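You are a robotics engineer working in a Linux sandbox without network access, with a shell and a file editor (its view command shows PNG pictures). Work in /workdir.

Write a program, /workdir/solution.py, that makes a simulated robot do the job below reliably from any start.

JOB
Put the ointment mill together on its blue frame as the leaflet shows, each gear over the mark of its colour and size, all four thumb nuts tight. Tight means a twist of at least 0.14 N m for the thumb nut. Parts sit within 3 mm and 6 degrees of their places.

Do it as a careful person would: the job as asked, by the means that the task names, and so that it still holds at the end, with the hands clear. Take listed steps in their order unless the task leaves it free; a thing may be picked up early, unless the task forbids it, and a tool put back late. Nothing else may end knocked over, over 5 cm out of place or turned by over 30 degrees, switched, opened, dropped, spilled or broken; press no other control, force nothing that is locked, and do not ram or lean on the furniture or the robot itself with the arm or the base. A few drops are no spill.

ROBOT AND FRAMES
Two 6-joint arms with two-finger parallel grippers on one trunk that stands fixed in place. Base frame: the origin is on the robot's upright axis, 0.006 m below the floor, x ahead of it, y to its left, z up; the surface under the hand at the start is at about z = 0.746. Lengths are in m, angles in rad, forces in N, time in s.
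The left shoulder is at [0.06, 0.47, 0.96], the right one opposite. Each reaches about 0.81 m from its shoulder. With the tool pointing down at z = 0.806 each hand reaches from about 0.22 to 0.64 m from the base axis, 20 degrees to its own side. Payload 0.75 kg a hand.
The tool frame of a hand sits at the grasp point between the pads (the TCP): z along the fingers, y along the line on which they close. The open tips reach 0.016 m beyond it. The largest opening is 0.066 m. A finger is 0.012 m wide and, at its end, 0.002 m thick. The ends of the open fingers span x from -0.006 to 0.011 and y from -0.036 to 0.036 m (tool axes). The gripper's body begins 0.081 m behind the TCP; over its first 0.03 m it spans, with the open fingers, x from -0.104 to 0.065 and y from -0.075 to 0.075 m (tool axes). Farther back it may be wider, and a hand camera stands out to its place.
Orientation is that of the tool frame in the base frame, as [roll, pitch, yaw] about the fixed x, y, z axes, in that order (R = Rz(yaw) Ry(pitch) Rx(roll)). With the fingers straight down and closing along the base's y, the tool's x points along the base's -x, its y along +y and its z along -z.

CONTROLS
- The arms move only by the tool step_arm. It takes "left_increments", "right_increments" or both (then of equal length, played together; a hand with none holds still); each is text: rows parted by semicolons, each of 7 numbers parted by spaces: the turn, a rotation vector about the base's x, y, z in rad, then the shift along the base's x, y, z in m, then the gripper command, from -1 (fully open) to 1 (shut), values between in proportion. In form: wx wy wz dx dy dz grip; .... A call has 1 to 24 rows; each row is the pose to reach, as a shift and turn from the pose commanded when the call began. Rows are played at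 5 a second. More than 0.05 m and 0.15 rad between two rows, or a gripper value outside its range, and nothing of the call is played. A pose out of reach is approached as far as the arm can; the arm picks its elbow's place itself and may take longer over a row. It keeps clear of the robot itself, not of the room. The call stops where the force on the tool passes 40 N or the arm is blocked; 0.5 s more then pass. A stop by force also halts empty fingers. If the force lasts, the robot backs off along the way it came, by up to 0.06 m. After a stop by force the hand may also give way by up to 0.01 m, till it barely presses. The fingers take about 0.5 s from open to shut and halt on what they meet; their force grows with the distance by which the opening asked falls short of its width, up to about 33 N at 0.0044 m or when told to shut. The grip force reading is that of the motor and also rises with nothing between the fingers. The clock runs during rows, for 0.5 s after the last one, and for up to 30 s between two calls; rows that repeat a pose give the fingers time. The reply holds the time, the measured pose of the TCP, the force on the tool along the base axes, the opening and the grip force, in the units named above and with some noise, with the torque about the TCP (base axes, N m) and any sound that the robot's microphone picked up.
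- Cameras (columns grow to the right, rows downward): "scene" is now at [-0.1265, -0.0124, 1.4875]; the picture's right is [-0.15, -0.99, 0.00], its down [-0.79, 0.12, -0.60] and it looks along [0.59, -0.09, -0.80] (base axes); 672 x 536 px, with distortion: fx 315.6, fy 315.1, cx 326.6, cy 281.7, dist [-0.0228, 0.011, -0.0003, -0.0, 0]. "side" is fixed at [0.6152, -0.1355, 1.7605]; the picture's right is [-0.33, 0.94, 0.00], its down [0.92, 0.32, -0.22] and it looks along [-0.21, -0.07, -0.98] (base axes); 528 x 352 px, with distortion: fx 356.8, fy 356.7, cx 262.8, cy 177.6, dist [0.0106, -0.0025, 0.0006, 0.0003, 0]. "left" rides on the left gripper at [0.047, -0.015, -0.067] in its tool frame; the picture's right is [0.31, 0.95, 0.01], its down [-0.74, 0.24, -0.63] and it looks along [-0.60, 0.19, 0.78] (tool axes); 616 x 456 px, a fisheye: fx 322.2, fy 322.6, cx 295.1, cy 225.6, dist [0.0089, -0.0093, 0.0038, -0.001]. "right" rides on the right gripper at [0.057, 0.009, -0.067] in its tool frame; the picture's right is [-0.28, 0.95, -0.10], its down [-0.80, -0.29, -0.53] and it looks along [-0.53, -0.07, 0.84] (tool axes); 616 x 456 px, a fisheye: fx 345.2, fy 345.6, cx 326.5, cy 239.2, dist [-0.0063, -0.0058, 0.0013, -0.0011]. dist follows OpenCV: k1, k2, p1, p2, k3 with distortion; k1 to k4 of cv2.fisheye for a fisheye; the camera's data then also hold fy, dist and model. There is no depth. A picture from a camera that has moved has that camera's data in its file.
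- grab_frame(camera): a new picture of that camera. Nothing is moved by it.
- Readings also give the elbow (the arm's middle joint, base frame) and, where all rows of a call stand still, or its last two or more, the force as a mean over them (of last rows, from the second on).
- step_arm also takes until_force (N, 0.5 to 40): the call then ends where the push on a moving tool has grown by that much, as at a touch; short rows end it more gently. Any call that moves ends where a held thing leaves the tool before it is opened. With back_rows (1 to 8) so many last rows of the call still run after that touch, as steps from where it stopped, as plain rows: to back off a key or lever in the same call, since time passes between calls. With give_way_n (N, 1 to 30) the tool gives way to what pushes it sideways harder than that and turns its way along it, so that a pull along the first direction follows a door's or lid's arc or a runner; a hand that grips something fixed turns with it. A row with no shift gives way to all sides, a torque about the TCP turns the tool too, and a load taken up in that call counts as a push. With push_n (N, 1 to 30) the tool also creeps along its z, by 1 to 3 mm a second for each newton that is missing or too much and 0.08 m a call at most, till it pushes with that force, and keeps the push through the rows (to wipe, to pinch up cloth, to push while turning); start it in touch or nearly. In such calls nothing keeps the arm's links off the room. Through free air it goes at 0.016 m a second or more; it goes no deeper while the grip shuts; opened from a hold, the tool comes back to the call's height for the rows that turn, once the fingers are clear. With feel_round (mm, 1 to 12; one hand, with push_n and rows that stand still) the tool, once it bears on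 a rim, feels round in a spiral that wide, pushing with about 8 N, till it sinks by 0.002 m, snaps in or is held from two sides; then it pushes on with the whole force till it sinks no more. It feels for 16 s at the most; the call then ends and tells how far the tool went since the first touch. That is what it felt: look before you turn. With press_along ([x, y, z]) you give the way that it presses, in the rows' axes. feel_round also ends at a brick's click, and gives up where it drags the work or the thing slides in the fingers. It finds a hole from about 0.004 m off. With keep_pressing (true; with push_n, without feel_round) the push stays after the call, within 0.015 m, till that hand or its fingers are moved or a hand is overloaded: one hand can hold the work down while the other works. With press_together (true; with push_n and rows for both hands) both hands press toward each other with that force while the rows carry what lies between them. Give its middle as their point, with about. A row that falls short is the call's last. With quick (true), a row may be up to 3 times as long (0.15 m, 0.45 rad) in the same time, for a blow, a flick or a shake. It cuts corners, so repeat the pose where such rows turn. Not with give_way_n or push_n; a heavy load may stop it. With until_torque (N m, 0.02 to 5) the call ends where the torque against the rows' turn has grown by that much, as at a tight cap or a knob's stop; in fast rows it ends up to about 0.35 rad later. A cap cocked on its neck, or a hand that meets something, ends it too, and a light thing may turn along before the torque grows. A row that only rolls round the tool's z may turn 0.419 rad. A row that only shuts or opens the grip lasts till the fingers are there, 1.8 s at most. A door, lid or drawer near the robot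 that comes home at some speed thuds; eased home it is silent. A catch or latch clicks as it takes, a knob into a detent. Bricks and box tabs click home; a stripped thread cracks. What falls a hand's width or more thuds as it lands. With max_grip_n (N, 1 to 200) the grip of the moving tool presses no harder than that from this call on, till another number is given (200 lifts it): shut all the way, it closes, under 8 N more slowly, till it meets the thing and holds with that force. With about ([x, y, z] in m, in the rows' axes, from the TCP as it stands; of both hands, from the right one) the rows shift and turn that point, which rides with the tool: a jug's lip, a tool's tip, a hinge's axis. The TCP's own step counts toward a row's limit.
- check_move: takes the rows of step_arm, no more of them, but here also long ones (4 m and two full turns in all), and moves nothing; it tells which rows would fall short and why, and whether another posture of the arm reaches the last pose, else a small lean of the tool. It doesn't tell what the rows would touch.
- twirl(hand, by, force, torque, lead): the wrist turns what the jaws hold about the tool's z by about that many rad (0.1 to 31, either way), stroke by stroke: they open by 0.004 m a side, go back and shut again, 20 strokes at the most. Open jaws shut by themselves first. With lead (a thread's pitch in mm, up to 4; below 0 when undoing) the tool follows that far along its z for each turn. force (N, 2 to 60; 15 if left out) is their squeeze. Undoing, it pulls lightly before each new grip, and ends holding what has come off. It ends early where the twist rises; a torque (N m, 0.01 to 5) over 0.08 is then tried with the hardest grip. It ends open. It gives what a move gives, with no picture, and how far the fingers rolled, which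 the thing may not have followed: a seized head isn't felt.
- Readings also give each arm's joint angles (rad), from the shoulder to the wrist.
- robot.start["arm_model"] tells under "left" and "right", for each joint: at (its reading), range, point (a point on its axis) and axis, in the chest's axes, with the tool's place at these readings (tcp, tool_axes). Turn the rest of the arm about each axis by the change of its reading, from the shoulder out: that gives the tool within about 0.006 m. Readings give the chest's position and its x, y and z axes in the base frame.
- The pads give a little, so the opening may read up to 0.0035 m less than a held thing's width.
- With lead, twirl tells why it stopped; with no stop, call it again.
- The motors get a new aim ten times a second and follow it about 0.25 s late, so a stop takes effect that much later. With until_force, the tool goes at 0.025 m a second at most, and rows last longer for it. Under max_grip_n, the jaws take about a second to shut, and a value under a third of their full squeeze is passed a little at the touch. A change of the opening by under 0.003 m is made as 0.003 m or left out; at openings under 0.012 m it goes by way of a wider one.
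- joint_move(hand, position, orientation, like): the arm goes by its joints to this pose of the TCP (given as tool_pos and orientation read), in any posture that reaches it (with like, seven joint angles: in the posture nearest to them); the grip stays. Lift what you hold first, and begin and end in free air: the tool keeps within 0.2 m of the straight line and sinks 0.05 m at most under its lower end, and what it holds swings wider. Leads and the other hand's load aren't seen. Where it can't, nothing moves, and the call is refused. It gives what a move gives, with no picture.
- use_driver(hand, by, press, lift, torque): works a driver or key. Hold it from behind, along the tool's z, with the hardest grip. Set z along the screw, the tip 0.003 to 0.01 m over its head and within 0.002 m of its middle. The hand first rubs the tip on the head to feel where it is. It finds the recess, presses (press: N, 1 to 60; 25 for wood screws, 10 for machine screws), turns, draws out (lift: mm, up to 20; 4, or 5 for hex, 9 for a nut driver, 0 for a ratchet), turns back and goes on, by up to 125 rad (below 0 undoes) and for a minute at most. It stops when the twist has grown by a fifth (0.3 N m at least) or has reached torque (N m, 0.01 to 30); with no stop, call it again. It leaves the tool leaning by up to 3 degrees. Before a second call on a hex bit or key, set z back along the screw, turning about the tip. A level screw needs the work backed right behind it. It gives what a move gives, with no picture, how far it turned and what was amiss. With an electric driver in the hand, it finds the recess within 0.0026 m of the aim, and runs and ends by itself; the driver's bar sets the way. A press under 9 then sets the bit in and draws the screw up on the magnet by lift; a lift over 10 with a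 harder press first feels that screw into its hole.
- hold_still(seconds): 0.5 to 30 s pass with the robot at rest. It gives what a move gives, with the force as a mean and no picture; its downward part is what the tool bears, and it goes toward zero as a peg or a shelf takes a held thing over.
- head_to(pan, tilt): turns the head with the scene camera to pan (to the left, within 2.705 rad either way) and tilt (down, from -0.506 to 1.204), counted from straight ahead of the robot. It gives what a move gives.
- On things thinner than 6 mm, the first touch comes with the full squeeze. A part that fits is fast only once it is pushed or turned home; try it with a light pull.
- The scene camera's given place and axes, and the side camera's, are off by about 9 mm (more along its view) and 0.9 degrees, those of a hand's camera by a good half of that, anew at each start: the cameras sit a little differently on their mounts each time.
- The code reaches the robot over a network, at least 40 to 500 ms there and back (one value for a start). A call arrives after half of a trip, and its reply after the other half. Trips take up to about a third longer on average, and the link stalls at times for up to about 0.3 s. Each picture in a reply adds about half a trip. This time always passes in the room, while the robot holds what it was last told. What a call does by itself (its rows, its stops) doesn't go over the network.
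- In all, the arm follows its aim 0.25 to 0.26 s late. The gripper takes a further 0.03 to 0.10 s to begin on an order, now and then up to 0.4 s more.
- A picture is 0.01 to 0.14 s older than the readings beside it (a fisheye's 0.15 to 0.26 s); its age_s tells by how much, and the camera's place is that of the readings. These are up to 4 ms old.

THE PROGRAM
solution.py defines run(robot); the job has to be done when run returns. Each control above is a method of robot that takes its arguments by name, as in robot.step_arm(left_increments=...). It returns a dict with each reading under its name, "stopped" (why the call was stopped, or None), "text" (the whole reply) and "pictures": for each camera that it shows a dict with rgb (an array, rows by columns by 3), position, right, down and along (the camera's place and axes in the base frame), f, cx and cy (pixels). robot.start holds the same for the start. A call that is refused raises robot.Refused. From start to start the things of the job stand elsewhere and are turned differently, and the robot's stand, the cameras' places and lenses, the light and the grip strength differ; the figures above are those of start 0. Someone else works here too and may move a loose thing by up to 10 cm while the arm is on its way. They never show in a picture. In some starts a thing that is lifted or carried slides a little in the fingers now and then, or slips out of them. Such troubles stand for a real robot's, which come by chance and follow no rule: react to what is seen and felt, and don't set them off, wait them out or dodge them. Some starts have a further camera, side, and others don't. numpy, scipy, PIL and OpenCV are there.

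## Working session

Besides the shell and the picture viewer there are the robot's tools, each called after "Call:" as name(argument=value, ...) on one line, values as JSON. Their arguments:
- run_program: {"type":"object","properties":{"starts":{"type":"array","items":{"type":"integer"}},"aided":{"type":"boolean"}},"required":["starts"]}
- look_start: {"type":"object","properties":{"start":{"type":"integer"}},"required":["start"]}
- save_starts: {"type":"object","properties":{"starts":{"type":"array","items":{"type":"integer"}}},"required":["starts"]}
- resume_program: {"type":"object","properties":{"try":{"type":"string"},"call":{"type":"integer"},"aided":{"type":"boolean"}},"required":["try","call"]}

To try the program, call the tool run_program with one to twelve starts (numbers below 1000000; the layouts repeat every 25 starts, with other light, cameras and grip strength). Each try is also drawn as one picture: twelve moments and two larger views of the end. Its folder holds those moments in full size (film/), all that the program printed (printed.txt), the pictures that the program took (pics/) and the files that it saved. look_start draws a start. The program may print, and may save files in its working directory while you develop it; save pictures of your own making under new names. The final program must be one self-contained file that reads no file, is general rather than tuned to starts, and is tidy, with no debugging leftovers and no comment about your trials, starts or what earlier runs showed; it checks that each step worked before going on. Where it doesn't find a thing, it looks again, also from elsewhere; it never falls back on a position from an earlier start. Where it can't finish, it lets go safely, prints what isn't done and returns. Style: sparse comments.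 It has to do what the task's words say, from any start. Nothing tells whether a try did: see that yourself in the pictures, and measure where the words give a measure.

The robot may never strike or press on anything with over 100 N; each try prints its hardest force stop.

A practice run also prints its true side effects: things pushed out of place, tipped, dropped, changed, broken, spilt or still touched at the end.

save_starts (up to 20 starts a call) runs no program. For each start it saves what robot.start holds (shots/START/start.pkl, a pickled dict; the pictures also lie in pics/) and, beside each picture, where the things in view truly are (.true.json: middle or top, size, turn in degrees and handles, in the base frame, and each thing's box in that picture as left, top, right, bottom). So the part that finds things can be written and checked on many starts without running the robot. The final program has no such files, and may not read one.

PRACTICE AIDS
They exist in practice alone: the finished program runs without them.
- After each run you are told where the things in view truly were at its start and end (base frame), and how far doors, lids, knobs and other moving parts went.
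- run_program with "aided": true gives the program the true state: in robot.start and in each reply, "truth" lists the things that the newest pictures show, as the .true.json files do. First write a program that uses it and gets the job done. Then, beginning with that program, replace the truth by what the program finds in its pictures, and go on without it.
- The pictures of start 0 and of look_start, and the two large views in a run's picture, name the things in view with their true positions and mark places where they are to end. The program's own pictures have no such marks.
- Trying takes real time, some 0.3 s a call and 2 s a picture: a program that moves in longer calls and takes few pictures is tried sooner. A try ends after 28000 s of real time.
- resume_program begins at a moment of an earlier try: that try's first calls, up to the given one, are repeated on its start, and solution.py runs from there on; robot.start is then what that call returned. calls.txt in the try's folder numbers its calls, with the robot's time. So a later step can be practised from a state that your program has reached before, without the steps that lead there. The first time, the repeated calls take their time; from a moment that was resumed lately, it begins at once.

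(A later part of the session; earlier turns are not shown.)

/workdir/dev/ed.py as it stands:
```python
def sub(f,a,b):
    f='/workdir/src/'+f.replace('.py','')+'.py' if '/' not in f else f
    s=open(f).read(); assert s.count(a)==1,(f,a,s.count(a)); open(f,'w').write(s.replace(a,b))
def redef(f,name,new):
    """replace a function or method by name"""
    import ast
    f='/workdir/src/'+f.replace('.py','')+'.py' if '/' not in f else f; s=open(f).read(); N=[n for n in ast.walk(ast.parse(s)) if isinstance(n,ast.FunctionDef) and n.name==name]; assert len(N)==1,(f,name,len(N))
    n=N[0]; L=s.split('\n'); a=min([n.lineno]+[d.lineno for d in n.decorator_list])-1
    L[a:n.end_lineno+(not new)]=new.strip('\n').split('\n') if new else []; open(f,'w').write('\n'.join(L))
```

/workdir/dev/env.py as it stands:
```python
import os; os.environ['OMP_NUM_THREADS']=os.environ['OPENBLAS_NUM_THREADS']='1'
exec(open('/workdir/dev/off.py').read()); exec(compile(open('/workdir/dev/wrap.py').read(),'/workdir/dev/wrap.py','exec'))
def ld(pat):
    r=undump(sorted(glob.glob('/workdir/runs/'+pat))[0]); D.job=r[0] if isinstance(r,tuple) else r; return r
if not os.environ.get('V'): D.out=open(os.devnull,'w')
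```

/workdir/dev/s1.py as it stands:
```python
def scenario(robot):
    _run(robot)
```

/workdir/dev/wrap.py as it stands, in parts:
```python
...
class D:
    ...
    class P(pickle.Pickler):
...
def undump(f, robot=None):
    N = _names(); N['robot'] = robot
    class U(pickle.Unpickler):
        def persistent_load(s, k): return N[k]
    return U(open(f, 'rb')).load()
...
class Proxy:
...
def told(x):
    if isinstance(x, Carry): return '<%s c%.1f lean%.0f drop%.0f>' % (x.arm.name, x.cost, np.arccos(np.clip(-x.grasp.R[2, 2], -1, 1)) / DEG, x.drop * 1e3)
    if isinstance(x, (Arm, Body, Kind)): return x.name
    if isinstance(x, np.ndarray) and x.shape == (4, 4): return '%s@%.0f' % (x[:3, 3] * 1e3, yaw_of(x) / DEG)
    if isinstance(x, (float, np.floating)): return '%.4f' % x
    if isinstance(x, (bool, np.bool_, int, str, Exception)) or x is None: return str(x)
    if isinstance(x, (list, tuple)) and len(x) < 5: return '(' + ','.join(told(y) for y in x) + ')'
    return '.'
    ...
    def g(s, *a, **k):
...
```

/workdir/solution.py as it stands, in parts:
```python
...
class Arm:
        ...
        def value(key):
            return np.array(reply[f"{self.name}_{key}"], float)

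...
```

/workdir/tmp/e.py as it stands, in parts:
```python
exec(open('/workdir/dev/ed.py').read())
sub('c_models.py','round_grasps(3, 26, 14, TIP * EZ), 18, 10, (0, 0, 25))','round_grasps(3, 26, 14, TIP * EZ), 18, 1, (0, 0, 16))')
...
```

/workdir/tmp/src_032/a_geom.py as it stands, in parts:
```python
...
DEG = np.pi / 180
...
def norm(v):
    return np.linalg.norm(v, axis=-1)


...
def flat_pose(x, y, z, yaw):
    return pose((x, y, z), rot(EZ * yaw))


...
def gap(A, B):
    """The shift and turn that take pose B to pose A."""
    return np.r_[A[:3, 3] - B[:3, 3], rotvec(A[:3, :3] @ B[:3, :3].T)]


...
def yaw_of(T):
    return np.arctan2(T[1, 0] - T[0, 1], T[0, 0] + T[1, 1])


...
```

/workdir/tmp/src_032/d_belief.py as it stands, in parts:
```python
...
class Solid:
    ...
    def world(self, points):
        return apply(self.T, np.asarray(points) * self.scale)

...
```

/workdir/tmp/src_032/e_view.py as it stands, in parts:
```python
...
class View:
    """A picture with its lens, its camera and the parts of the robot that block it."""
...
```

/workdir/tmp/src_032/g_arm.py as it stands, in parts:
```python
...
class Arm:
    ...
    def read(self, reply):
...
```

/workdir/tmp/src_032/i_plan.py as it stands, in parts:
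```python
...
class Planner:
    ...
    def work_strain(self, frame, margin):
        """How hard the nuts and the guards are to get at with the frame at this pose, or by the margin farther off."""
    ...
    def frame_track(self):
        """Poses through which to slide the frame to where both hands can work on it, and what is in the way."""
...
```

```bash
cd /workdir && awk '$1>=100 && $1<=400' runs/032_start242/log.txt | grep -E "bring_frame|slide|follow_mill|frame_track|stud_holds|clear_way|TROUB|put_aside|pick " | cut -c1-200 | head -50; dev/mv.sh 032_start242 162 182 | cut -c1-230; sed -n '/def work_strain/,/def cradle_track/p' src/i_plan.py
```

```text
 113   201 bring_frame
 113   201  =frame_track (.,(pot))
 113   201  put_aside pot <right c0.0 lean0 drop0>
 113   201   pick pot <right c0.0 lean0 drop0>
 145   242  slide frame frame (<left c2.0 lean48 drop0>,<right c1.0 lean32 drop0>) .
 192   310  =follow_mill True ['0.78/1256'] [-0.5 -3.3  1.  -0.1  0.1  0.3] [ 0.7 -3.6  0.3 -0.  -0.1  0.3] 
 192   310  =frame_track (([304.2 -42.1 740.8]@-92,[305.  -40.  740.8]@-90),())
 192   310  slide frame frame (<left c0.9 lean32 drop0>,<right c1.5 lean32 drop0>) ([304.2 -42.1 740.8]@-92,[305.  -40.  740.8]@-90)
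 234   358  =follow_mill True ['0.77/1117'] [ 0.2 -1.   0.2 -0.   0.   0.5] [ 0.6 -1.2  0.1 -0.  -0.   0.5] 
 234   358  =frame_track (([304.1 -41.8 740.9]@-92,[305.  -40.  740.9]@-90),())
 234   358  slide frame frame (<left c0.9 lean32 drop0>,<right c1.5 lean32 drop0>) ([304.1 -41.8 740.9]@-92,[305.  -40.  740.9]@-90)
 283   413  =follow_mill True ['0.77/1103'] [ 0.  -2.   0.  -0.   0.1  0.4] [ 0.5 -1.9  0.1 -0.  -0.   0.4] 
 283   413  =frame_track (([304.  -41.8 740.9]@-92,[305.  -40.  740.9]@-90),())
 283   413  slide frame frame (<left c0.9 lean32 drop0>,<right c1.5 lean32 drop0>) ([304.  -41.8 740.9]@-92,[305.  -40.  740.9]@-90)
 331   466  =follow_mill True ['0.77/1099'] [-0.2 -1.7  0.1  0.   0.   0.6] [-0.1 -1.9  0.1 -0.  -0.   0.6] 
 331   466  TROUBLE bring_frame the frame doesn't come into reach
 333   470 bring_frame
 333   470  =frame_track (([303.9 -41.8 740.9]@-92,[305.  -40.  740.9]@-90),())
 333   470  slide frame frame (<left c1.4 lean40 drop0>,<right c2.2 lean48 drop0>) ([303.9 -41.8 740.9]@-92,[305.  -40.  740.9]@-90)
 379   532  =follow_mill True ['0.77/961'] [ 0.4  1.4 -0.2  0.   0.   1. ] [ 0.5  1.2 -0.1 -0.   0.   0.9] 
 379   532  pick drive roller <left c0.3 lean17 drop0>
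162  r [461.7 -143.9 880.1] F[0.9 0.5 4.] tz0.14 q6 1.92 o32.2/0 d[-8.5 12.5 3.7 3.6 3.2 -28.9 39.1]
165  r [460.5 -145.8 870.8] F[1.3 1.3 3.6] tz0.20 q6 1.87 o32.2/0 d[10.6 -22.2 -7.7 -1.5 -1.9 -9.4 39.1]
166  r [460.5 -145. 861.] F[2.1 0.3 4.2] tz0.20 q6 1.84 o32.2/0 d[-2.3 2.2 3.9 1.4 1. -9.8 39.1]
167  r [461.3 -144.6 850.8] F[0.4 -0.3 3.1] tz0.18 q6 1.82 o32.2/0 d[-3.1 2.8 -1.3 0.2 -0.1 -9.6 39.1]
168  r [460.9 -144.6 849.9] F[-5.4 -3.6 4.2] tz0.06 q6 1.83 o3.4/33 d[0. 0. 0. 0. 0. 0. 1000.]
169  l [478.4 -24.7 857.1] F[-14.4 10.1 0.] tz0.18 q6 1.66 o3.4/34 r [458.7 -144. 850.] F[-2.3 0.9 -1.9] tz0.14 q6 1.82 o3.4/33 d[-1.1 0.5 18.2 -21.2 4.4 1.3 1000.] d[-0.3 0.1 18.8 -19.1 4.5 4.7 1000.]
170  l [458.6 -19.9 857.4] F[26.4 -23.5 -6.2] tz-0.30 q6 1.59 o3.4/33 r [439.9 -137.8 850.3] F[18.5 11.7 -11.9] tz0.13 q6 1.83 o3.0/33 d[-1.1 0.3 -2.7 -25.6 5.6 9.2 1000.] d[-0.2 0.2 26.5 -23.1 5.4 8.8 1000.]
171  l [432. -14.8 857.6] F[22.7 -22.1 -7.5] tz-0.32 q6 1.53 o3.4/33 r [414.9 -132.3 850.7] F[18.1 14.8 -12.1] tz0.19 q6 1.82 o2.8/33 d[-1.2 0.3 13.5 -26. 5.3 0.1 1000.] d[-0.7 0.1 13.2 -23. 3.9 -0.1 1000.]
172  l [415.7 -12. 857.8] F[-9.5 7.2 -0.1] tz0.31 q6 1.49 o3.4/33 r [400.3 -128.4 850.3] F[-4.3 -2.7 -0.7] tz0.05 q6 1.81 o2.3/33 d[-1.1 0.3 21.4 -26.3 5.7 0.1 1000.] d[-0.8 0.1 21. -22.4 3.9 -0.2 1000.]
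173  l [398.4 -6.6 857.5] F[19.3 -22.3 -8.2] tz-0.05 q6 1.45 o3.7/33 r [383.6 -122.9 850.3] F[14.4 12.8 -13.3] tz-0.15 q6 1.83 o2.2/33 d[-0.8 0.2 4.3 -26.1 6.5 8.7 1000.] d[0.2 0.2 23.7 -22.6 3.7 8.1 1000.]
174  l [370.8 -1.8 857.8] F[17.5 -22. -8.9] tz0.06 q6 1.39 o3.8/34 r [357.3 -118.2 850.3] F[14.8 16.5 -13.9] tz0.07 q6 1.83 o2.2/33 d[-1.1 0.2 10.7 -26.6 5.4 0.1 1000.] d[-0.3 0. 10.3 -22.5 2.7 -0.1 1000.]
175  l [346. 3.3 859.] F[19.8 -23.5 -10.3] tz0.04 q6 1.33 o3.8/33 r [334.4 -113.8 850.8] F[15.3 18.3 -14.2] tz0.11 q6 1.83 o2.2/32 d[-1.2 0.2 23.3 -27. 5.8 0.1 1000.] d[-0.5 0. 22.9 -21.6 3.5 -0.1 1000.]
176  l [333. 6.6 859.5] F[-8.1 6.9 1.7] tz0.29 q6 1.30 o3.7/33 r [322.5 -109.9 850.8] F[-6.4 -4. -0.9] tz-0.21 q6 1.82 o2.2/33 d[-1.3 0.1 23.5 -27.2 5.7 0.1 1000.] d[-0.3 0. 23. -21. 4.4 -0.1 1000.]
177  l [320.4 10.8 859.9] F[17.1 -22.3 -8.7] tz-0.17 q6 1.27 o3.8/33 r [309.4 -105.7 851.1] F[14.4 18.6 -14.2] tz0.06 q6 1.87 o2.2/33 d[-0.7 0.1 -3.2 -27.1 5.6 7.2 1000.] d[1.4 0.2 7.3 -21.5 4. 7.4 1000.]
178  l [294.5 16. 860.9] F[16.6 -23.1 -10.1] tz-0.14 q6 1.20 o3.8/33 r [284.2 -100. 851.8] F[12.4 19.4 -16.] tz0.09 q6 1.92 o2.2/33 d[-1.3 -0.1 0.7 -27.3 4.8 0.1 1000.] d[0.8 0.1 0.3 -21.4 3.5 0. 1000.]
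179  l [272.4 20.5 861.6] F[18.1 -26. -15.9] tz-0.26 q6 1.12 o3.8/32 r [263.4 -95.2 852.8] F[4.6 16.6 -13.1] tz-0.15 q6 1.89 o2.2/33 d[-1.4 0.1 46.9 -25.4 2.9 0.2 1000.] d[-1.2 -0.1 46. -15. 1.8 -0.2 1000.]
180  l [272.4 20.5 861.7] F[17.9 -21.3 -14.9] tz-0.31 q6 1.12 o3.8/33 r [263.5 -95.6 852.7] F[-3.2 8.9 -2.2] tz-0.20 q6 1.83 o2.2/33 d[-0.1 0. 0. -3.3 -1.6 0. 1000.] d[-2.2 -0.5 -0.4 6. -3.5 -9.2 1000.]
181  l [272.2 20.4 861.7] F[17.3 -21.3 -14.6] tz-0.08 q6 1.11 o3.8/33 r [263.2 -95.6 852.6] F[-7.4 7.8 -4.2] tz-0.22 q6 1.81 o2.2/33 d[-0.1 0. 0. -3.3 -1.6 0. 1000.] d[-0.4 -0. -0.1 5.9 -3. -0. 1000.]
182  l [272.3 20.5 861.7] F[18.9 -20.2 -15.2] tz-0.34 q6 1.11 o3.8/33 r [263.3 -95.6 852.5] F[-11.7 3.6 0.1] tz-0.31 q6 1.80 o2.2/33 d[-0.1 0. 0. -3.1 -1.6 0. 1000.] d[-0.4 -0. -0.1 6.2 -3. -0. 1000.]
    def work_strain(self, frame, margin):
        """How hard the nuts and the guards are to get at with the frame at this pose, or by the margin farther off."""
        world, frame = self.world, shifted(frame, EX * margin)
        studs = [world.seat_pose(seat, frame)[:3, 3] + EZ * 0.02 for kind, seat in STEPS if kind is NUT]
        total = sum(min(self.strain(arm, pose(stud, DOWN)) for arm in self.arms) for stud in studs)
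        for guard in world.loose(GUARD)[:1]:
            arm = self.arms[int(guard.T[1, 3] < 0)]
            seats = [world.seat_pose(seat, frame) for kind, seat in STEPS if kind is GUARD]
            far = shifted(min(seats, key=lambda T: arm.side * T[1, 3]), -EY * arm.side * margin)
            total += min(8, *(2 * self.strain(arm, far @ self.hold(grasp)) for grasp in GUARD.grasps))
        return total

    def blockers(self, body, track):
        """What is in the way of a body that slides along a track, and the cost of clearing it."""
        start, swept = body.solid(), [body.solid(T) for T in track]
        found = [other for other in self.world.bodies if body not in (other, other.parent)
                 and clearance([other.solid()], swept, 0.02) < min(0.02, other.solid().clearance(start, 0.025) - 3 * MM)]
        movable = [part for part in found if part in self.world.loose(*KIT) and part.kind not in ROLLERS]
        return movable, sum(1.5 if part.kind in (NUT, POT) else 3 for part in movable) + 30 * (len(found) - len(movable))

    def frame_track(self):
        """Poses through which to slide the frame to where both hands can work on it, and what is in the way."""
        frame, options = self.world.frame, []
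        for x, y, yaw in itertools.product((0.305, 0.32, 0.34), np.arange(-0.13, 0.05, 0.01), (-90, -84)):
            spot = flat_pose(x, y, frame.T[2, 3], yaw * DEG)
            cost = ((y + 0.03) / 0.04) ** 2 + (x - 0.31) / 0.025
            cost += sum(self.work_strain(spot @ flat_pose(0, 0, 0, lag * DEG), 0.016) / 2 for lag in (0, -90 - yaw))
            if np.isfinite(cost) and self.free_space([frame.solid(spot)], [], 0.015) >= 0.015:
                for share in (0.5, 0.1):
                    bend = nudged(frame.T, gap(spot, frame.T) * (0.5, share, 0, 0, 0, share))
                    options.append((cost + 0.5 - share, line(frame.T, bend, 0.022) + line(bend, spot, 0.022)))
        best = (np.inf, None, None)
        for cost, track in sorted(options, key=lambda option: option[0]):
            if cost < best[0]:
                blockers, effort = self.blockers(frame, track)
                best = min(best, (cost + effort, track, blockers), key=lambda option: option[0])
        return best[1:]

    def stud_holds(self, track):
        """A hold for each hand, and as much of the track as they can follow."""
        def follows(arm, grasp):
            postures = (arm.solve(T @ self.hold(grasp)) for T in track[::-2])
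            return grasp.point[0] * arm.side < 0 and all(q[4] > 0.35 and arm.room(q) > 0.03 for q in postures)

        while track:
            carries = [self.best_carry(self.world.frame, track[-1:], [arm], [g for g in FRAME.grasps if follows(arm, g)])
                       for arm in self.arms]
            if all(carries):
                return carries, track
            track = track[:len(track) * 2 // 3]
        raise Trouble("the frame is out of reach")

    def roller_reach(self, cradle):
        """How far the farthest roller is from a shoulder with the cradle at this pose."""
        with self.world.cradle.supposed(cradle):
            return max(min(norm(roller.T[:2, 3] - arm.shoulder[:2]) for arm in self.arms)
                       for roller in self.world.cradled)

    def cradle_track(self, reach, keep_out):
```

```bash
cd /workdir && sed -n '/    def strain/,/^$/p' src/i_plan.py; cat > tmp/land.py <<'EOF'
exec(open('/workdir/dev/env.py').read())
job,a,k=ld('032_start242/st/0234_follow_mill*'); w=job.world; print('size',w.size, yaw_of(w.frame.T)/DEG)
ys=np.arange(-0.13,0.05,0.01)
for x,m in ((0.305,0.008),(0.305,0.0),(0.305,0.016)):
    print('x',x,'margin',m,'   ',' '.join('%4d'%round(y*1e3) for y in ys))
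    for yaw in (-102,-98,-94,-90,-86,-82,-78):
        print('%22d'%yaw,' '.join('%4.1f'%job.plan.work_strain(flat_pose(x,y,w.height,yaw*DEG),m) for y in ys))
EOF
python3 tmp/land.py; for d in runs/02[7-9]_* runs/03*; do echo -n "${d#runs/} $(grep -c ' slide frame' $d/log.txt); "; done
```

```text
    def strain(self, arm, T):
        """A cost for working at a pose; infinite where it, or the air above it, is out of reach."""
        if norm(T[:3, 3] - WRIST * T[:3, 2] - arm.shoulder) > UPPER_ARM + FOREARM + 0.01:
            return np.inf
        q = arm.solve(T)
        if arm.room(q) < 0.03 or (q[2] < 0.45 and arm.room(arm.solve(shifted(T, EZ * 0.04))) < 0.01):
            return np.inf
        tight = np.maximum(0, [(0.8 - q[2]) / 0.25, (0.5 - q[4]) / 0.25, (q[1] - 1.25) / 0.12])
        failed = sum(np.exp(-norm(gap(T, F) / np.repeat([0.1, 0.4], 3)) ** 2) for by, F in self.failures if by is arm)
        return tight @ tight + 0.2 * q[3] ** 2 + 0.03 * q[5] ** 2 + 1.5 * (1 + T[2, 2]) + 1.5 * failed

size 0.9841354737392968 -94.90908368950537
x 0.305 margin 0.008     -130 -120 -110 -100  -90  -80  -70  -60  -50  -40  -30  -20  -10    0   10   20   30   40
                  -102  0.2  0.2  0.2  0.2  0.3  0.7  1.4  2.4  inf  inf  inf  8.6  9.4  8.7  8.3  8.2  8.1  8.1
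                   -98  0.2  0.2  0.2  0.2  0.4  0.9  1.6  2.9  inf  inf  4.5  4.6  6.8  8.3  8.2  8.1  8.1  8.2
                   -94  0.2  0.2  0.2  0.3  0.5  1.1  2.0  inf  inf  3.5  2.7  2.7  3.4  5.7  8.1  8.1  8.2  8.5
                   -90  0.2  0.2  0.2  0.3  0.7  1.3  2.4  inf  3.0  2.1  1.7  1.7  2.1  3.0  5.2  8.2  8.5  9.0
                   -86  0.2  0.2  0.2  0.4  0.8  1.5  inf  2.8  1.8  1.2  1.1  1.2  1.5  2.0  2.9  5.0  9.0  9.9
                   -82  0.2  0.2  0.2  0.4  1.0  1.8  2.7  1.5  1.0  0.7  0.8  0.9  1.2  1.6  2.3  3.5  6.0  inf
                   -78  0.1  0.2  0.2  0.5  1.1  2.0  1.4  0.9  0.5  0.5  0.6  0.8  1.1  1.6  2.5  3.7  inf  inf
x 0.305 margin 0.0     -130 -120 -110 -100  -90  -80  -70  -60  -50  -40  -30  -20  -10    0   10   20   30   40
                  -102  0.2  0.2  0.2  0.2  0.2  0.4  0.8  1.6  2.9  inf  inf  5.0  7.0  8.4  8.2  8.1  8.1  8.1
                   -98  0.2  0.2  0.2  0.2  0.2  0.5  1.0  1.9  inf  inf  3.0  2.9  3.7  6.5  8.1  8.1  8.1  8.1
                   -94  0.2  0.2  0.2  0.2  0.3  0.7  1.3  2.4  inf  2.4  1.8  1.7  2.2  3.3  5.9  8.1  8.1  8.3
                   -90  0.2  0.2  0.2  0.2  0.4  0.9  1.6  inf  2.1  1.4  1.2  1.2  1.5  2.1  3.1  5.4  8.3  8.6
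                   -86  0.2  0.2  0.2  0.2  0.5  1.1  2.0  2.0  1.1  0.9  0.7  0.9  1.2  1.5  2.1  3.1  5.4  9.3
                   -82  0.2  0.2  0.2  0.3  0.6  1.2  1.8  1.0  0.6  0.5  0.5  0.8  0.9  1.2  1.7  2.5  3.9  6.7
                   -78  0.2  0.2  0.2  0.3  0.7  1.4  1.0  0.5  0.4  0.3  0.5  0.6  0.8  1.1  1.7  2.8  4.3  inf
x 0.305 margin 0.016     -130 -120 -110 -100  -90  -80  -70  -60  -50  -40  -30  -20  -10    0   10   20   30   40
                  -102  0.2  0.2  0.2  0.3  0.6  1.2  2.2  3.8  inf  inf  inf  inf 10.1  9.1  8.6  8.3  8.1  8.1
                   -98  0.2  0.2  0.2  0.3  0.7  1.4  2.5  inf  inf  inf  inf  8.0  9.1  8.6  8.3  8.1  8.1  8.3
                   -94  0.2  0.2  0.2  0.4  0.9  1.6  3.0  inf  inf  inf  4.0  4.1  6.0  8.2  8.1  8.2  8.3  8.8
                   -90  0.2  0.2  0.3  0.5  1.1  1.9  inf  inf  inf  3.0  2.4  2.5  3.1  5.0  8.2  8.4  8.8  9.5
                   -86  0.2  0.2  0.3  0.6  1.2  2.3  inf  inf  2.6  1.8  1.6  1.6  2.0  2.8  4.7  8.8  9.5  inf
                   -82  0.1  0.2  0.3  0.7  1.4  2.7  inf  2.4  1.5  1.2  1.0  1.2  1.6  2.2  3.3  5.4  inf  inf
                   -78  0.1  0.2  0.4  0.8  1.6  inf  2.1  1.3  0.9  0.7  0.8  1.0  1.5  2.2  3.3  inf  inf  inf
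027_start203 3; 027_start204 1; 027_start205 1; 027_start206 1; 027_start207 1; 027_start208 1; 027_start209 3; 027_start210 2; 028_start211 1; 028_start212 1; 028_start213 1; 028_start214 1; 028_start215 1; 028_start216 1; 028_start217 1; 028_start229 1; 029_start218 1; 029_start219 1; 029_start220 1; 029_start221 1; 029_start222 1; 029_start223 1; 029_start224 0; 029_start225 2; 030_start224 1; 030_start226 1; 030_start227 2; 030_start228 3; 030_start230 1; 030_start231 1; 030_start232 1; 030_start233 1; 031_start234 3; 031_start235 2; 031_start236 1; 031_start237 1; 031_start238 1; 031_start239 1; 031_start240 1; 031_start241 1; 032_start242 5; 032_start243 1; 032_start244 1; 032_start245 1; 032_start246 1; 032_start247 1; 032_start248 1; 032_start249 1; 
```

```bash
cd /workdir && cat > tmp/sl.py <<'EOF'
exec(open('/workdir/dev/env.py').read())
View.__setstate__=lambda s,d: s.__dict__.update(d)
for d in sorted(glob.glob('/workdir/runs/02[7-9]_*')+glob.glob('/workdir/runs/03*')):
    try:
        f=sorted(glob.glob(d+'/st/*follow_mill*')); g=sorted(glob.glob(d+'/st/*best_carry*'))
        n=int(os.path.basename(f[0])[:4]); 
        j,a,k=undump([x for x in g if int(os.path.basename(x)[:4])<n][-1]); T0=j.world.frame.T; P=j.frame_way[-1]
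        j,a,k=undump([x for x in g if int(os.path.basename(x)[:4])>=n][0]); T1=j.world.frame.T
        print(d[-12:],'from %.0f plan %.0f got %.1f'%(yaw_of(T0)/DEG,yaw_of(P)/DEG,yaw_of(T1)/DEG),'dist %.0f'%(1e3*norm(gap(P,T0)[:2])),'spot',P[:2,3]*1e3,'off',gap(T1,P)[:2]*1e3,open(d+'/log.txt').read().count(' slide frame'))
    except Exception as e: print(d[-12:],'ERR',e)
EOF
python3 tmp/sl.py | sort -k3,3n | cut -c5-
```

```text
start225 from -109 plan -90 got -105.4 dist 211 spot [305. -90.] off [118.1 -51.3] 2
start214 from -108 plan -90 got -93.9 dist 212 spot [305. -10.] off [ 4.8 -2.6] 1
start239 from -108 plan -90 got -94.1 dist 211 spot [305. -10.] off [ 2.8 -2.4] 1
start234 from -103 plan -90 got -103.3 dist 225 spot [ 305. -110.] off [188.8 -88. ] 3
start235 from -102 plan -90 got -97.6 dist 200 spot [305. -90.] off [ 75. -28.] 2
start216 from -101 plan -90 got -90.7 dist 200 spot [305. -90.] off [-0.6 -1.7] 1
start241 from -101 plan -90 got -91.5 dist 201 spot [305. -90.] off [ 0.6 -2.1] 1
start217 from -100 plan -90 got -92.9 dist 208 spot [305. -40.] off [ 1.8 -2. ] 1
start242 from -100 plan -90 got -94.3 dist 208 spot [305. -40.] off [-1.6 -4.2] 5
start212 from -99 plan -90 got -90.0 dist 178 spot [305. -90.] off [ 1.6 -3. ] 1
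start237 from -99 plan -90 got -90.8 dist 178 spot [305. -90.] off [-0.1 -3.4] 1
start223 from -98 plan -84 got -85.9 dist 204 spot [320.  -0.] off [ 2.  -0.4] 1
start226 from -98 plan -90 got -93.1 dist 206 spot [305. -80.] off [-2.3 -2.2] 1
start233 from -98 plan -84 got -85.7 dist 158 spot [320. -30.] off [ 0.5 -1.3] 1
start248 from -98 plan -84 got -85.7 dist 203 spot [320.  -0.] off [ 2.6 -2.8] 1
start228 from -97 plan -90 got -97.3 dist 300 spot [305. -30.] off [ 236.4 -100.3] 3
start221 from -95 plan -90 got -90.6 dist 183 spot [305. -30.] off [-0.6 -1.8] 1
start224 from -95 plan -90 got -90.2 dist 224 spot [305. -40.] off [ 2.  -1.6] 1
start246 from -95 plan -90 got -90.6 dist 183 spot [305. -30.] off [0.9 0.6] 1
start249 from -95 plan -90 got -90.5 dist 224 spot [305. -50.] off [-0.6 -4.7] 1
start232 from -94 plan -90 got -90.2 dist 214 spot [305. -30.] off [ 1.5 -2.3] 1
start211 from -93 plan -90 got -91.0 dist 187 spot [ 305. -100.] off [ 2.4 -1.7] 1
start229 from -93 plan -90 got -90.7 dist 218 spot [305. -30.] off [0.4 0.5] 1
start236 from -93 plan -90 got -90.0 dist 187 spot [ 305. -100.] off [ 1.9 -0.3] 1
start222 from -90 plan -90 got -90.7 dist 166 spot [305. -90.] off [-0.6  0.9] 1
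start231 from -90 plan -90 got -90.1 dist 252 spot [305. -90.] off [ 1.3 -0.5] 1
start247 from -90 plan -90 got -89.2 dist 166 spot [305. -90.] off [-1.   1.3] 1
start227 from -89 plan -90 got -89.8 dist 306 spot [305. -30.] off [106.7 -17.5] 2
start215 from -88 plan -90 got -90.7 dist 228 spot [305. -90.] off [ 4.  -1.4] 1
start240 from -88 plan -90 got -89.4 dist 229 spot [305. -90.] off [ 0.4 -3.1] 1
start213 from -87 plan -90 got -89.4 dist 210 spot [305. -80.] off [ 0.9 -2.2] 1
start219 from -87 plan -90 got -89.8 dist 184 spot [305. -90.] off [ 1.6 -3.8] 1
start238 from -87 plan -90 got -89.0 dist 209 spot [305. -80.] off [0.2 1.3] 1
start244 from -87 plan -90 got -89.5 dist 183 spot [305. -90.] off [ 1.3 -3.6] 1
start220 from -86 plan -90 got -88.6 dist 220 spot [305. -50.] off [-2.6 -1.4] 1
start245 from -86 plan -90 got -87.8 dist 222 spot [305. -40.] off [-1.2 -2.4] 1
start230 from -85 plan -90 got -88.6 dist 219 spot [305. -30.] off [-2.9 -2.6] 1
start218 from -84 plan -90 got -88.4 dist 202 spot [305. -90.] off [0.4 1.6] 1
start243 from -84 plan -90 got -88.9 dist 204 spot [305. -90.] off [ 0.1 -0.3] 1
start203 ERR 'Assembly' object has no attribute 'frame_way'
start204 ERR 'Assembly' object has no attribute 'frame_way'
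start205 ERR 'Assembly' object has no attribute 'frame_way'
start206 ERR 'Assembly' object has no attribute 'frame_way'
start207 ERR 'Assembly' object has no attribute 'frame_way'
start208 ERR 'Assembly' object has no attribute 'frame_way'
start209 ERR 'Assembly' object has no attribute 'frame_way'
start210 ERR 'Assembly' object has no attribute 'frame_way'
start224 ERR list index out of range
```

```bash
cd /workdir && python3 - <<'EOF'
exec(open('dev/ed.py').read())
sub('i_plan','''            cost += sum(self.work_strain(spot @ flat_pose(0, 0, 0, lag * DEG), 0.016) / 2 for lag in (0, -90 - yaw))
''','''            # The frame turns only as it travels, and lags behind the hands.
            back = gap(frame.T, spot)
            lagging = spot @ flat_pose(0, 0, 0, back[5] * np.exp(-norm(back[:2]) / 0.22))
            cost += (self.work_strain(spot, 0.016) + self.work_strain(lagging, 0.016)) / 2
''')
EOF
head -5 dev/off.py | cut -c1-200; cat > tmp/sp.py <<'EOF'
exec(open('/workdir/dev/env.py').read())
View.__setstate__=lambda s,d: s.__dict__.update(d)
for d in sorted(glob.glob('/workdir/runs/03[012]*')+glob.glob('/workdir/runs/029_start225')+glob.glob('/workdir/runs/028_start229')):
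    f=sorted(glob.glob(d+'/st/*follow_mill*')); g=sorted(glob.glob(d+'/st/*best_carry*')); n=int(os.path.basename(f[0])[:4]); 
    j,a,k=undump(g[0]); D.job=j; tr,bl=j.plan.frame_track()
    print(d[-3:],'yaw %.0f'%(yaw_of(j.world.frame.T)/DEG),'old',told(j.frame_way[-1]),'new',told(tr[-1]),[b.name for b in bl])
j,a,k=ld('032_start242/st/0234_follow_mill*'); print(told(j.world.frame.T),told(j.plan.frame_track()[0][-1]))
EOF
python3 tmp/sp.py
```

```text
import sys,pickle,glob,time,os
for f in sorted(glob.glob('/workdir/src/*.py')): exec(compile(open(f).read(),f,'exec'))
sys.path.insert(0,'/workdir/dev'); from mont import mont; from lay import things
np.set_printoptions(precision=2,suppress=True,linewidth=200)
def overlay(v,bodies,sc=1,focus=None,pad=15,size=None,others=(),flip=True):
229 yaw -93 old [305.  -30.  737.5]@-90 new [305.  -30.  737.5]@-90 ['chute', 'pot']
225 yaw -109 old [305.  -90.  744.6]@-90 new [305.  -90.  744.6]@-90 ['thumb nut', 'thumb nut', 'pot']
224 yaw -95 old [305.  -40.  732.6]@-90 new [305.  -40.  732.6]@-90 ['chute', 'pot']
226 yaw -98 old [305.  -70.  738.8]@-90 new [305.  -70.  738.8]@-90 ['thumb nut', 'pot']
227 yaw -89 old [305.  -30.  734.3]@-90 new [305.  -30.  734.3]@-90 ['chute']
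228 yaw -97 old [305.  -30.  737.3]@-90 new [305.  -30.  737.3]@-90 ['pot']
230 yaw -85 old [305.  -30.  748.8]@-90 new [305.  -30.  748.8]@-90 ['pot']
231 yaw -90 old [305.  -90.  740.7]@-90 new [305.  -90.  740.7]@-90 ['chute', 'pot']
232 yaw -94 old [305.  -30.  748.3]@-90 new [305.  -90.  748.3]@-90 ['pot']
233 yaw -98 old [320.  -30.  744.2]@-84 new [320.  -30.  744.2]@-84 []
234 yaw -103 old [ 305.  -110.   741.3]@-90 new [305.  -80.  741.3]@-90 ['thumb nut', 'thumb nut', 'thumb nut', 'pot']
235 yaw -102 old [305.  -90.  747.9]@-90 new [305.  -90.  747.9]@-90 ['thumb nut', 'thumb nut', 'pot']
236 yaw -93 old [305.  -30.  731.2]@-90 new [305.  -30.  731.2]@-90 ['pot']
237 yaw -100 old [305.  -90.  748.8]@-90 new [305.  -90.  748.8]@-90 ['pot']
238 yaw -87 old [305. -80. 743.]@-90 new [305. -80. 743.]@-90 []
239 yaw -108 old [305.  -10.  743.3]@-90 new [320.  -10.  743.3]@-84 ['pot']
240 yaw -88 old [305.  -90.  741.5]@-90 new [305.  -90.  741.5]@-90 ['chute']
241 yaw -101 old [305.  -90.  739.7]@-90 new [305.  -90.  739.7]@-90 []
242 yaw -100 old [305.  -40.  740.7]@-90 new [305.  -90.  740.7]@-90 ['pot']
243 yaw -84 old [305.  -90.  737.8]@-90 new [305.  -90.  737.8]@-90 ['chute']
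244 yaw -87 old [305.  -90.  739.1]@-90 new [305.  -90.  739.1]@-90 ['pot']
245 yaw -86 old [305.  -40.  740.8]@-90 new [305.  -40.  740.8]@-90 ['hopper', 'pot']
246 yaw -95 old [305.  -30.  739.6]@-90 new [305.  -30.  739.6]@-90 ['chute', 'pot']
247 yaw -90 old [305.  -90.  747.6]@-90 new [305.  -90.  747.6]@-90 []
248 yaw -98 old [320.   -0.  733.1]@-84 new [320.   -0.  733.1]@-84 ['pot']
249 yaw -95 old [305.  -50.  731.3]@-90 new [305.  -50.  731.3]@-90 ['chute', 'pot']
[302.9 -42.4 740.9]@-95 [305.  -80.  740.9]@-90
```

```bash
cd /workdir && cat src/*.py > tmp/all.py && python3 - <<'EOF'
import ast,re,collections
s=open('tmp/all.py').read(); t=ast.parse(s)
loads=collections.Counter()
for n in ast.walk(t):
    if isinstance(n,ast.Name) and isinstance(n.ctx,ast.Load): loads[n.id]+=1
    if isinstance(n,ast.Attribute) and isinstance(n.ctx,ast.Load): loads[n.attr]+=1
for n in ast.walk(t):
    if isinstance(n,(ast.FunctionDef,ast.ClassDef)) and not loads[n.name] and not n.name.startswith('__'): print('unused def',n.name)
    if isinstance(n,ast.Attribute) and isinstance(n.ctx,ast.Store) and not loads[n.attr]: print('unused attr',n.attr,n.lineno)
    if isinstance(n,ast.Name) and isinstance(n.ctx,ast.Store) and not loads[n.id] and n.id!='_': print('unused name',n.id,n.lineno)
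    if isinstance(n,(ast.Import,ast.ImportFrom)):
        for a in n.names:
            if not loads[a.asname or a.name]: print('unused import',a.name)
    if isinstance(n,ast.FunctionDef):
        used={m.id for m in ast.walk(n) if isinstance(m,ast.Name) and isinstance(m.ctx,ast.Load)}
        for a in n.args.args:
            if a.arg not in used and a.arg!='self': print('unused arg',n.name,a.arg)
        for m in ast.walk(n):
            if isinstance(m,ast.Name) and isinstance(m.ctx,ast.Store) and m.id not in used and m.id!='_': print('unused local',n.name,m.id)
print('max line',max(map(len,s.split('\n'))), 'lines',s.count('\n'))
EOF
grep -nE "\.view\b|\.force\b|open\(|print\(|pickle|truth" tmp/all.py | cut -c1-160; grep -nE "^\s*#" tmp/all.py | cut -c1-150
```

```text
unused def run
unused name OTHER 16
unused local topples attitudes
unused local topples attitudes
unused attr force 1139
max line 125 lines 2555
874:        self.view, self.pixels = view, view.project(points)
902:            cells = s.view.cell(s.pixels[p] + np.einsum("pak,nk->npa", m, steps, optimize=True))
903:            distances = np.float32(s.view.distances[(bin_of(s.normals[p]), *cells)])
917:    found = [s.view.steps(s.pixels, s.normals, span) for s in sightings]
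1125:        self.other, self.view = None, None
1139:        self.force, self.twist = value("wrist_force"), value("ft_torque")[2]
1329:        arm.view = View(picture, Node(fingers[0].parent, arm.mount), fingers + arm.other.bodies() + [self.stand])
1330:        return arm.view
1771:            view = arm.view.moved(T @ arm.mount.value)
2552:        print(f"Giving up: {trouble}.")
2555:    print(f"Not done: {undone}." if undone else "The mill is together and its four thumb nuts are tight.")
27:# ---------------------------------------------------------------- poses
115:# ---------------------------------------------------------------- shapes
272:# ---------------------------------------------------------------- the kit (mm; x right, y to the rear, z up)
377:# ---------------------------------------------------------------- the hand (mm, tool axes)
420:# ---------------------------------------------------------------- how each part is held and where it goes
524:# The leaflet's steps: a part, and where it is set on the frame (x, y, z in mm, turn in degrees).
533:# ---------------------------------------------------------------- what is known, and how well
700:# ---------------------------------------------------------------- pictures
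703:# For each paint, the range of hue, saturation and brightness against the room's white.
745:        # In the shade, black takes on the tint of what stands beside it.
865:# ---------------------------------------------------------------- fitting bodies to pictures
1031:# ---------------------------------------------------------------- the arms
1207:            # A nearly straight elbow has to go slowly, or its friction reads as a blow.
1342:# ---------------------------------------------------------------- the things on the table
1346:# Plain shapes have to agree better with the pictures, since much else is a little like them.
1461:        # The chute's tray has nearly the colour of the table.
1590:# ---------------------------------------------------------------- planning
1690:            # The rollers nearly touch, so the fingers may have to let one slide the last bit down its slots.
1860:            # The frame turns only as it travels, and lags behind the hands.
1907:# ---------------------------------------------------------------- moving about and looking
2019:            # A part that is still missing may lie under another, and show once that is gone.
2088:# ---------------------------------------------------------------- taking hold and letting go
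2190:            # A nut that doesn't come up again has caught its thread.
2290:            # On a nut that turns no farther, weak fingers begin to roll off sideways.
2301:            # A raised hand goes on rising as it rolls, and would take a nut that hasn't caught its thread off the stud.
2324:# ---------------------------------------------------------------- the job
```

```bash
cd /workdir && sed -n 1,25p src/a_geom.py; sed -n '1,/^class Arm/p' src/g_arm.py | head -40; sed -n '1,/    def strain/p' src/i_plan.py
```

```text
"""Assembles the ointment mill: fits 3D models of the parts to the pictures and steers each part home by sight."""
import contextlib
import copy
import itertools
from collections import namedtuple

import cv2
import numpy as np
from scipy.spatial import ConvexHull
from scipy.spatial.transform import Rotation

MM = 0.001
DEG = np.pi / 180
EX, EY, EZ = np.eye(3)
HANDS = ("left", "right")
OTHER = {"left": "right", "right": "left"}


class Trouble(Exception):
    """A step did not work; `part` is one whose place is in doubt after that."""

    def __init__(self, text, part=None):
        super().__init__(text)
        self.part = part

# ---------------------------------------------------------------- the arms

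UPPER_ARM, FOREARM, WRIST = 0.3059, 0.3, 0.2
JOINTS = ((EZ, 0), (EY, UPPER_ARM), (EY, FOREARM), (EZ, 0), (EY, WRIST), (EZ, 0))
LOWEST = np.array([-2.0, -0.9, 0.16, -2.2, 0.1, -2.95])
HIGHEST = np.array([2.0, 1.405, 2.6, 2.2, 2.14, 2.95])
STIFFNESS, DRAG = 220, 7.5
DOWN = np.diag([-1.0, 1.0, -1.0])
WIDEST = 0.066
PLAY = np.array([2, 13, 4, 2, 1.5, 2]) / 1000
RISING, RISING_LOADED = np.array([[0, -33, -12, 0, 0, 0], [0, -1.3, -0.8, 0, 0, 0]]) / 1000
SCATTER = np.array([1, 2, 4.5, 2.2, 3.5, 2.5]) / 1000
CARE = np.array([1, 1, 0.5, 0.04, 0.04, 0.06])
JOINT_SETS = np.array(list(itertools.product((0, 1), repeat=6)))


def links(shoulder, q):
    """The pose at the end of each link."""
    poses = [pose(shoulder)]
    for (axis, length), angle in zip(JOINTS, q):
        R = rot(axis * angle)
        poses.append(poses[-1] @ pose(R[:, 2] * length, R))
    return poses


def joints_for(shoulder, T, least_bend=0.0):
    """The joint angles for a pose, or for the nearest one at that height where the arm is too short."""
    wrist = T[:3, 3] - WRIST * T[:3, 2] - shoulder
    longest = UPPER_ARM ** 2 + FOREARM ** 2 + 2 * UPPER_ARM * FOREARM * np.cos(least_bend)
    wrist[:2] = capped(wrist[:2], np.sqrt(max(longest - wrist[2] ** 2, 1e-4)))
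    elbow = np.arccos(np.clip((wrist @ wrist - UPPER_ARM ** 2 - FOREARM ** 2) / (2 * UPPER_ARM * FOREARM), -1, 1))
    azimuth = np.arctan2(wrist[1], wrist[0])
    lift = np.arctan2(np.hypot(*wrist[:2]), wrist[2])
    lift -= np.arctan2(FOREARM * np.sin(elbow), UPPER_ARM + FOREARM * np.cos(elbow))
    M = (rot(EZ * azimuth) @ rot(EY * (lift + elbow))).T @ T[:3, :3]
    return np.array([azimuth, lift, elbow, np.arctan2(M[1, 2], M[0, 2]), np.arccos(np.clip(M[2, 2], -1, 1)),
                     np.arctan2(M[2, 1], -M[2, 0])])


def flipped(q):
# ---------------------------------------------------------------- planning

Carry = namedtuple("Carry", "cost arm grasp target drop")
BERTH, STAND_BERTH, LEVEL = 0.02, 0.008, 0.015
EASY_REACH, EASY_BEND, FAIR_BEND, HARD = 0.615, 0.95, 0.5, 2.4
ALL_YAWS = np.arange(21) * 16 / 21 * np.pi


def hand_solids(T, opening):
    return [Solid(FINGERS[side], T @ pose(EY * side * opening / 2)) for side in (-1, 1)] + [Solid(PALM, T)]


def arm_solids(arm, q, opening):
    return hand_solids(arm.pose_at(q), opening) + [Solid(LINK, links(arm.shoulder, q)[3])]


def outlook(arm, target, distance, azimuth, slant, roll):
    """The pose of the hand at which its camera has the target just beside the fingertips."""
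    R = rot(-EZ * arm.side * azimuth * DEG) @ rot(-EY * slant * DEG)
    eye = target + distance * R[:, 2]
    R = R @ rot(EZ * roll * DEG) @ rot(EY * 18 * DEG) @ DOWN
    return pose(eye - R @ arm.mount.value[:3, 3], R)


def thinned(items, count):
    return items[::(len(items) - 1) // count + 1] if items else []


def stations(a, b):
    return np.linspace(a, b, int(abs(b - a) @ (0.5, 0.4, 0.2, 0.2, 0.2, 0.1) / 0.025) + 2)


class Planner:
    """Chooses holds and ways that the arms can reach and that touch nothing."""

    def __init__(self, world, arms):
        self.world, self.arms, self.stand, self.failures = world, arms, Solid(STAND, np.eye(4)), []

    def hold(self, grasp):
        return pose(grasp.point * self.world.size - grasp.back, grasp.R)

    def opening(self, grasp, play=None):
        return min(WIDEST, grasp.width * self.world.size + (grasp.play if play is None else play))

    def free_space(self, solids, obstacles, enough):
        """The clearance from the obstacles, the robot's stand and the leaflet that leans back behind the work."""
        corners = np.vstack([solid.world(solid.shape.corners) for solid in solids])
        rear = (self.world.rear + 0.35 * (corners[:, 2] - self.world.height) - corners[:, 0]).min()
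        return min(rear, clearance(solids, obstacles + [self.stand], enough))

    def grip_space(self, arm, T, opening, obstacles):
        solids = arm_solids(arm, arm.solve(T), opening)
        above = min(solid.bottom + slack * MM for solid, slack in zip(solids, (2, 2, -4, -4))) - self.world.height
        if above < 0:
            return above
        return min(above, self.free_space(solids[:2], obstacles, 4 * MM),
                   self.free_space(solids[2:], obstacles, 8 * MM) - 4 * MM,
                   clearance(solids, [self.stand], STAND_BERTH + 4 * MM) - STAND_BERTH)

    def strain(self, arm, T):
```

```bash
cd /workdir && grep -n "\.force\b\|OTHER" dev/wrap.py dev/s1.py dev/fake.py | head; python3 - <<'EOF'
exec(open('dev/ed.py').read())
sub('a_geom','OTHER = {"left": "right", "right": "left"}\n','')
sub('g_arm','self.force, self.twist = value("wrist_force"), value("ft_torque")[2]','self.twist = value("ft_torque")[2]')
EOF
(timeout 400 python3 dev/fake.py "[17]" > tmp/f1.txt 2>&1 &); timeout 400 python3 dev/fake.py "[14]" | tail -3; sleep 10; tail -3 tmp/f1.txt; rm -rf tmp/src_033; cp -r src tmp/src_033; cat src/*.py > solution.py; python3 -c "import solution; print(solution.run)"; wc -l solution.py
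```

```text
dev/wrap.py:106:    n = D.n; r = _sink(arm, target, *a); L('=sink', D.n - n, mmdeg(gap(arm.load.T, target)), 'Fz', arm.force[2]); return r
14 [6, 6] [305. -10. 743.]@-90 ['pot'] [305.  -11.2 743. ]@-91 [0. 0.] gap 53 [] sim 948 cpu 54
17 [6, 6] [305. -90. 740.]@-90 ['pot'] [305.5 -92.3 740. ]@-91 [-29.8  20.8] gap 90 [] sim 834 cpu 52
<function run at 0x7f74da3540e0>
2554 solution.py
```

```bash
cd /workdir && sed -i "s/, 'Fz', arm.force\[2\])/)/" dev/wrap.py && grep -c "arm.force" dev/wrap.py; grep -c "development wrapper" solution.py
```

```text
0
0
```

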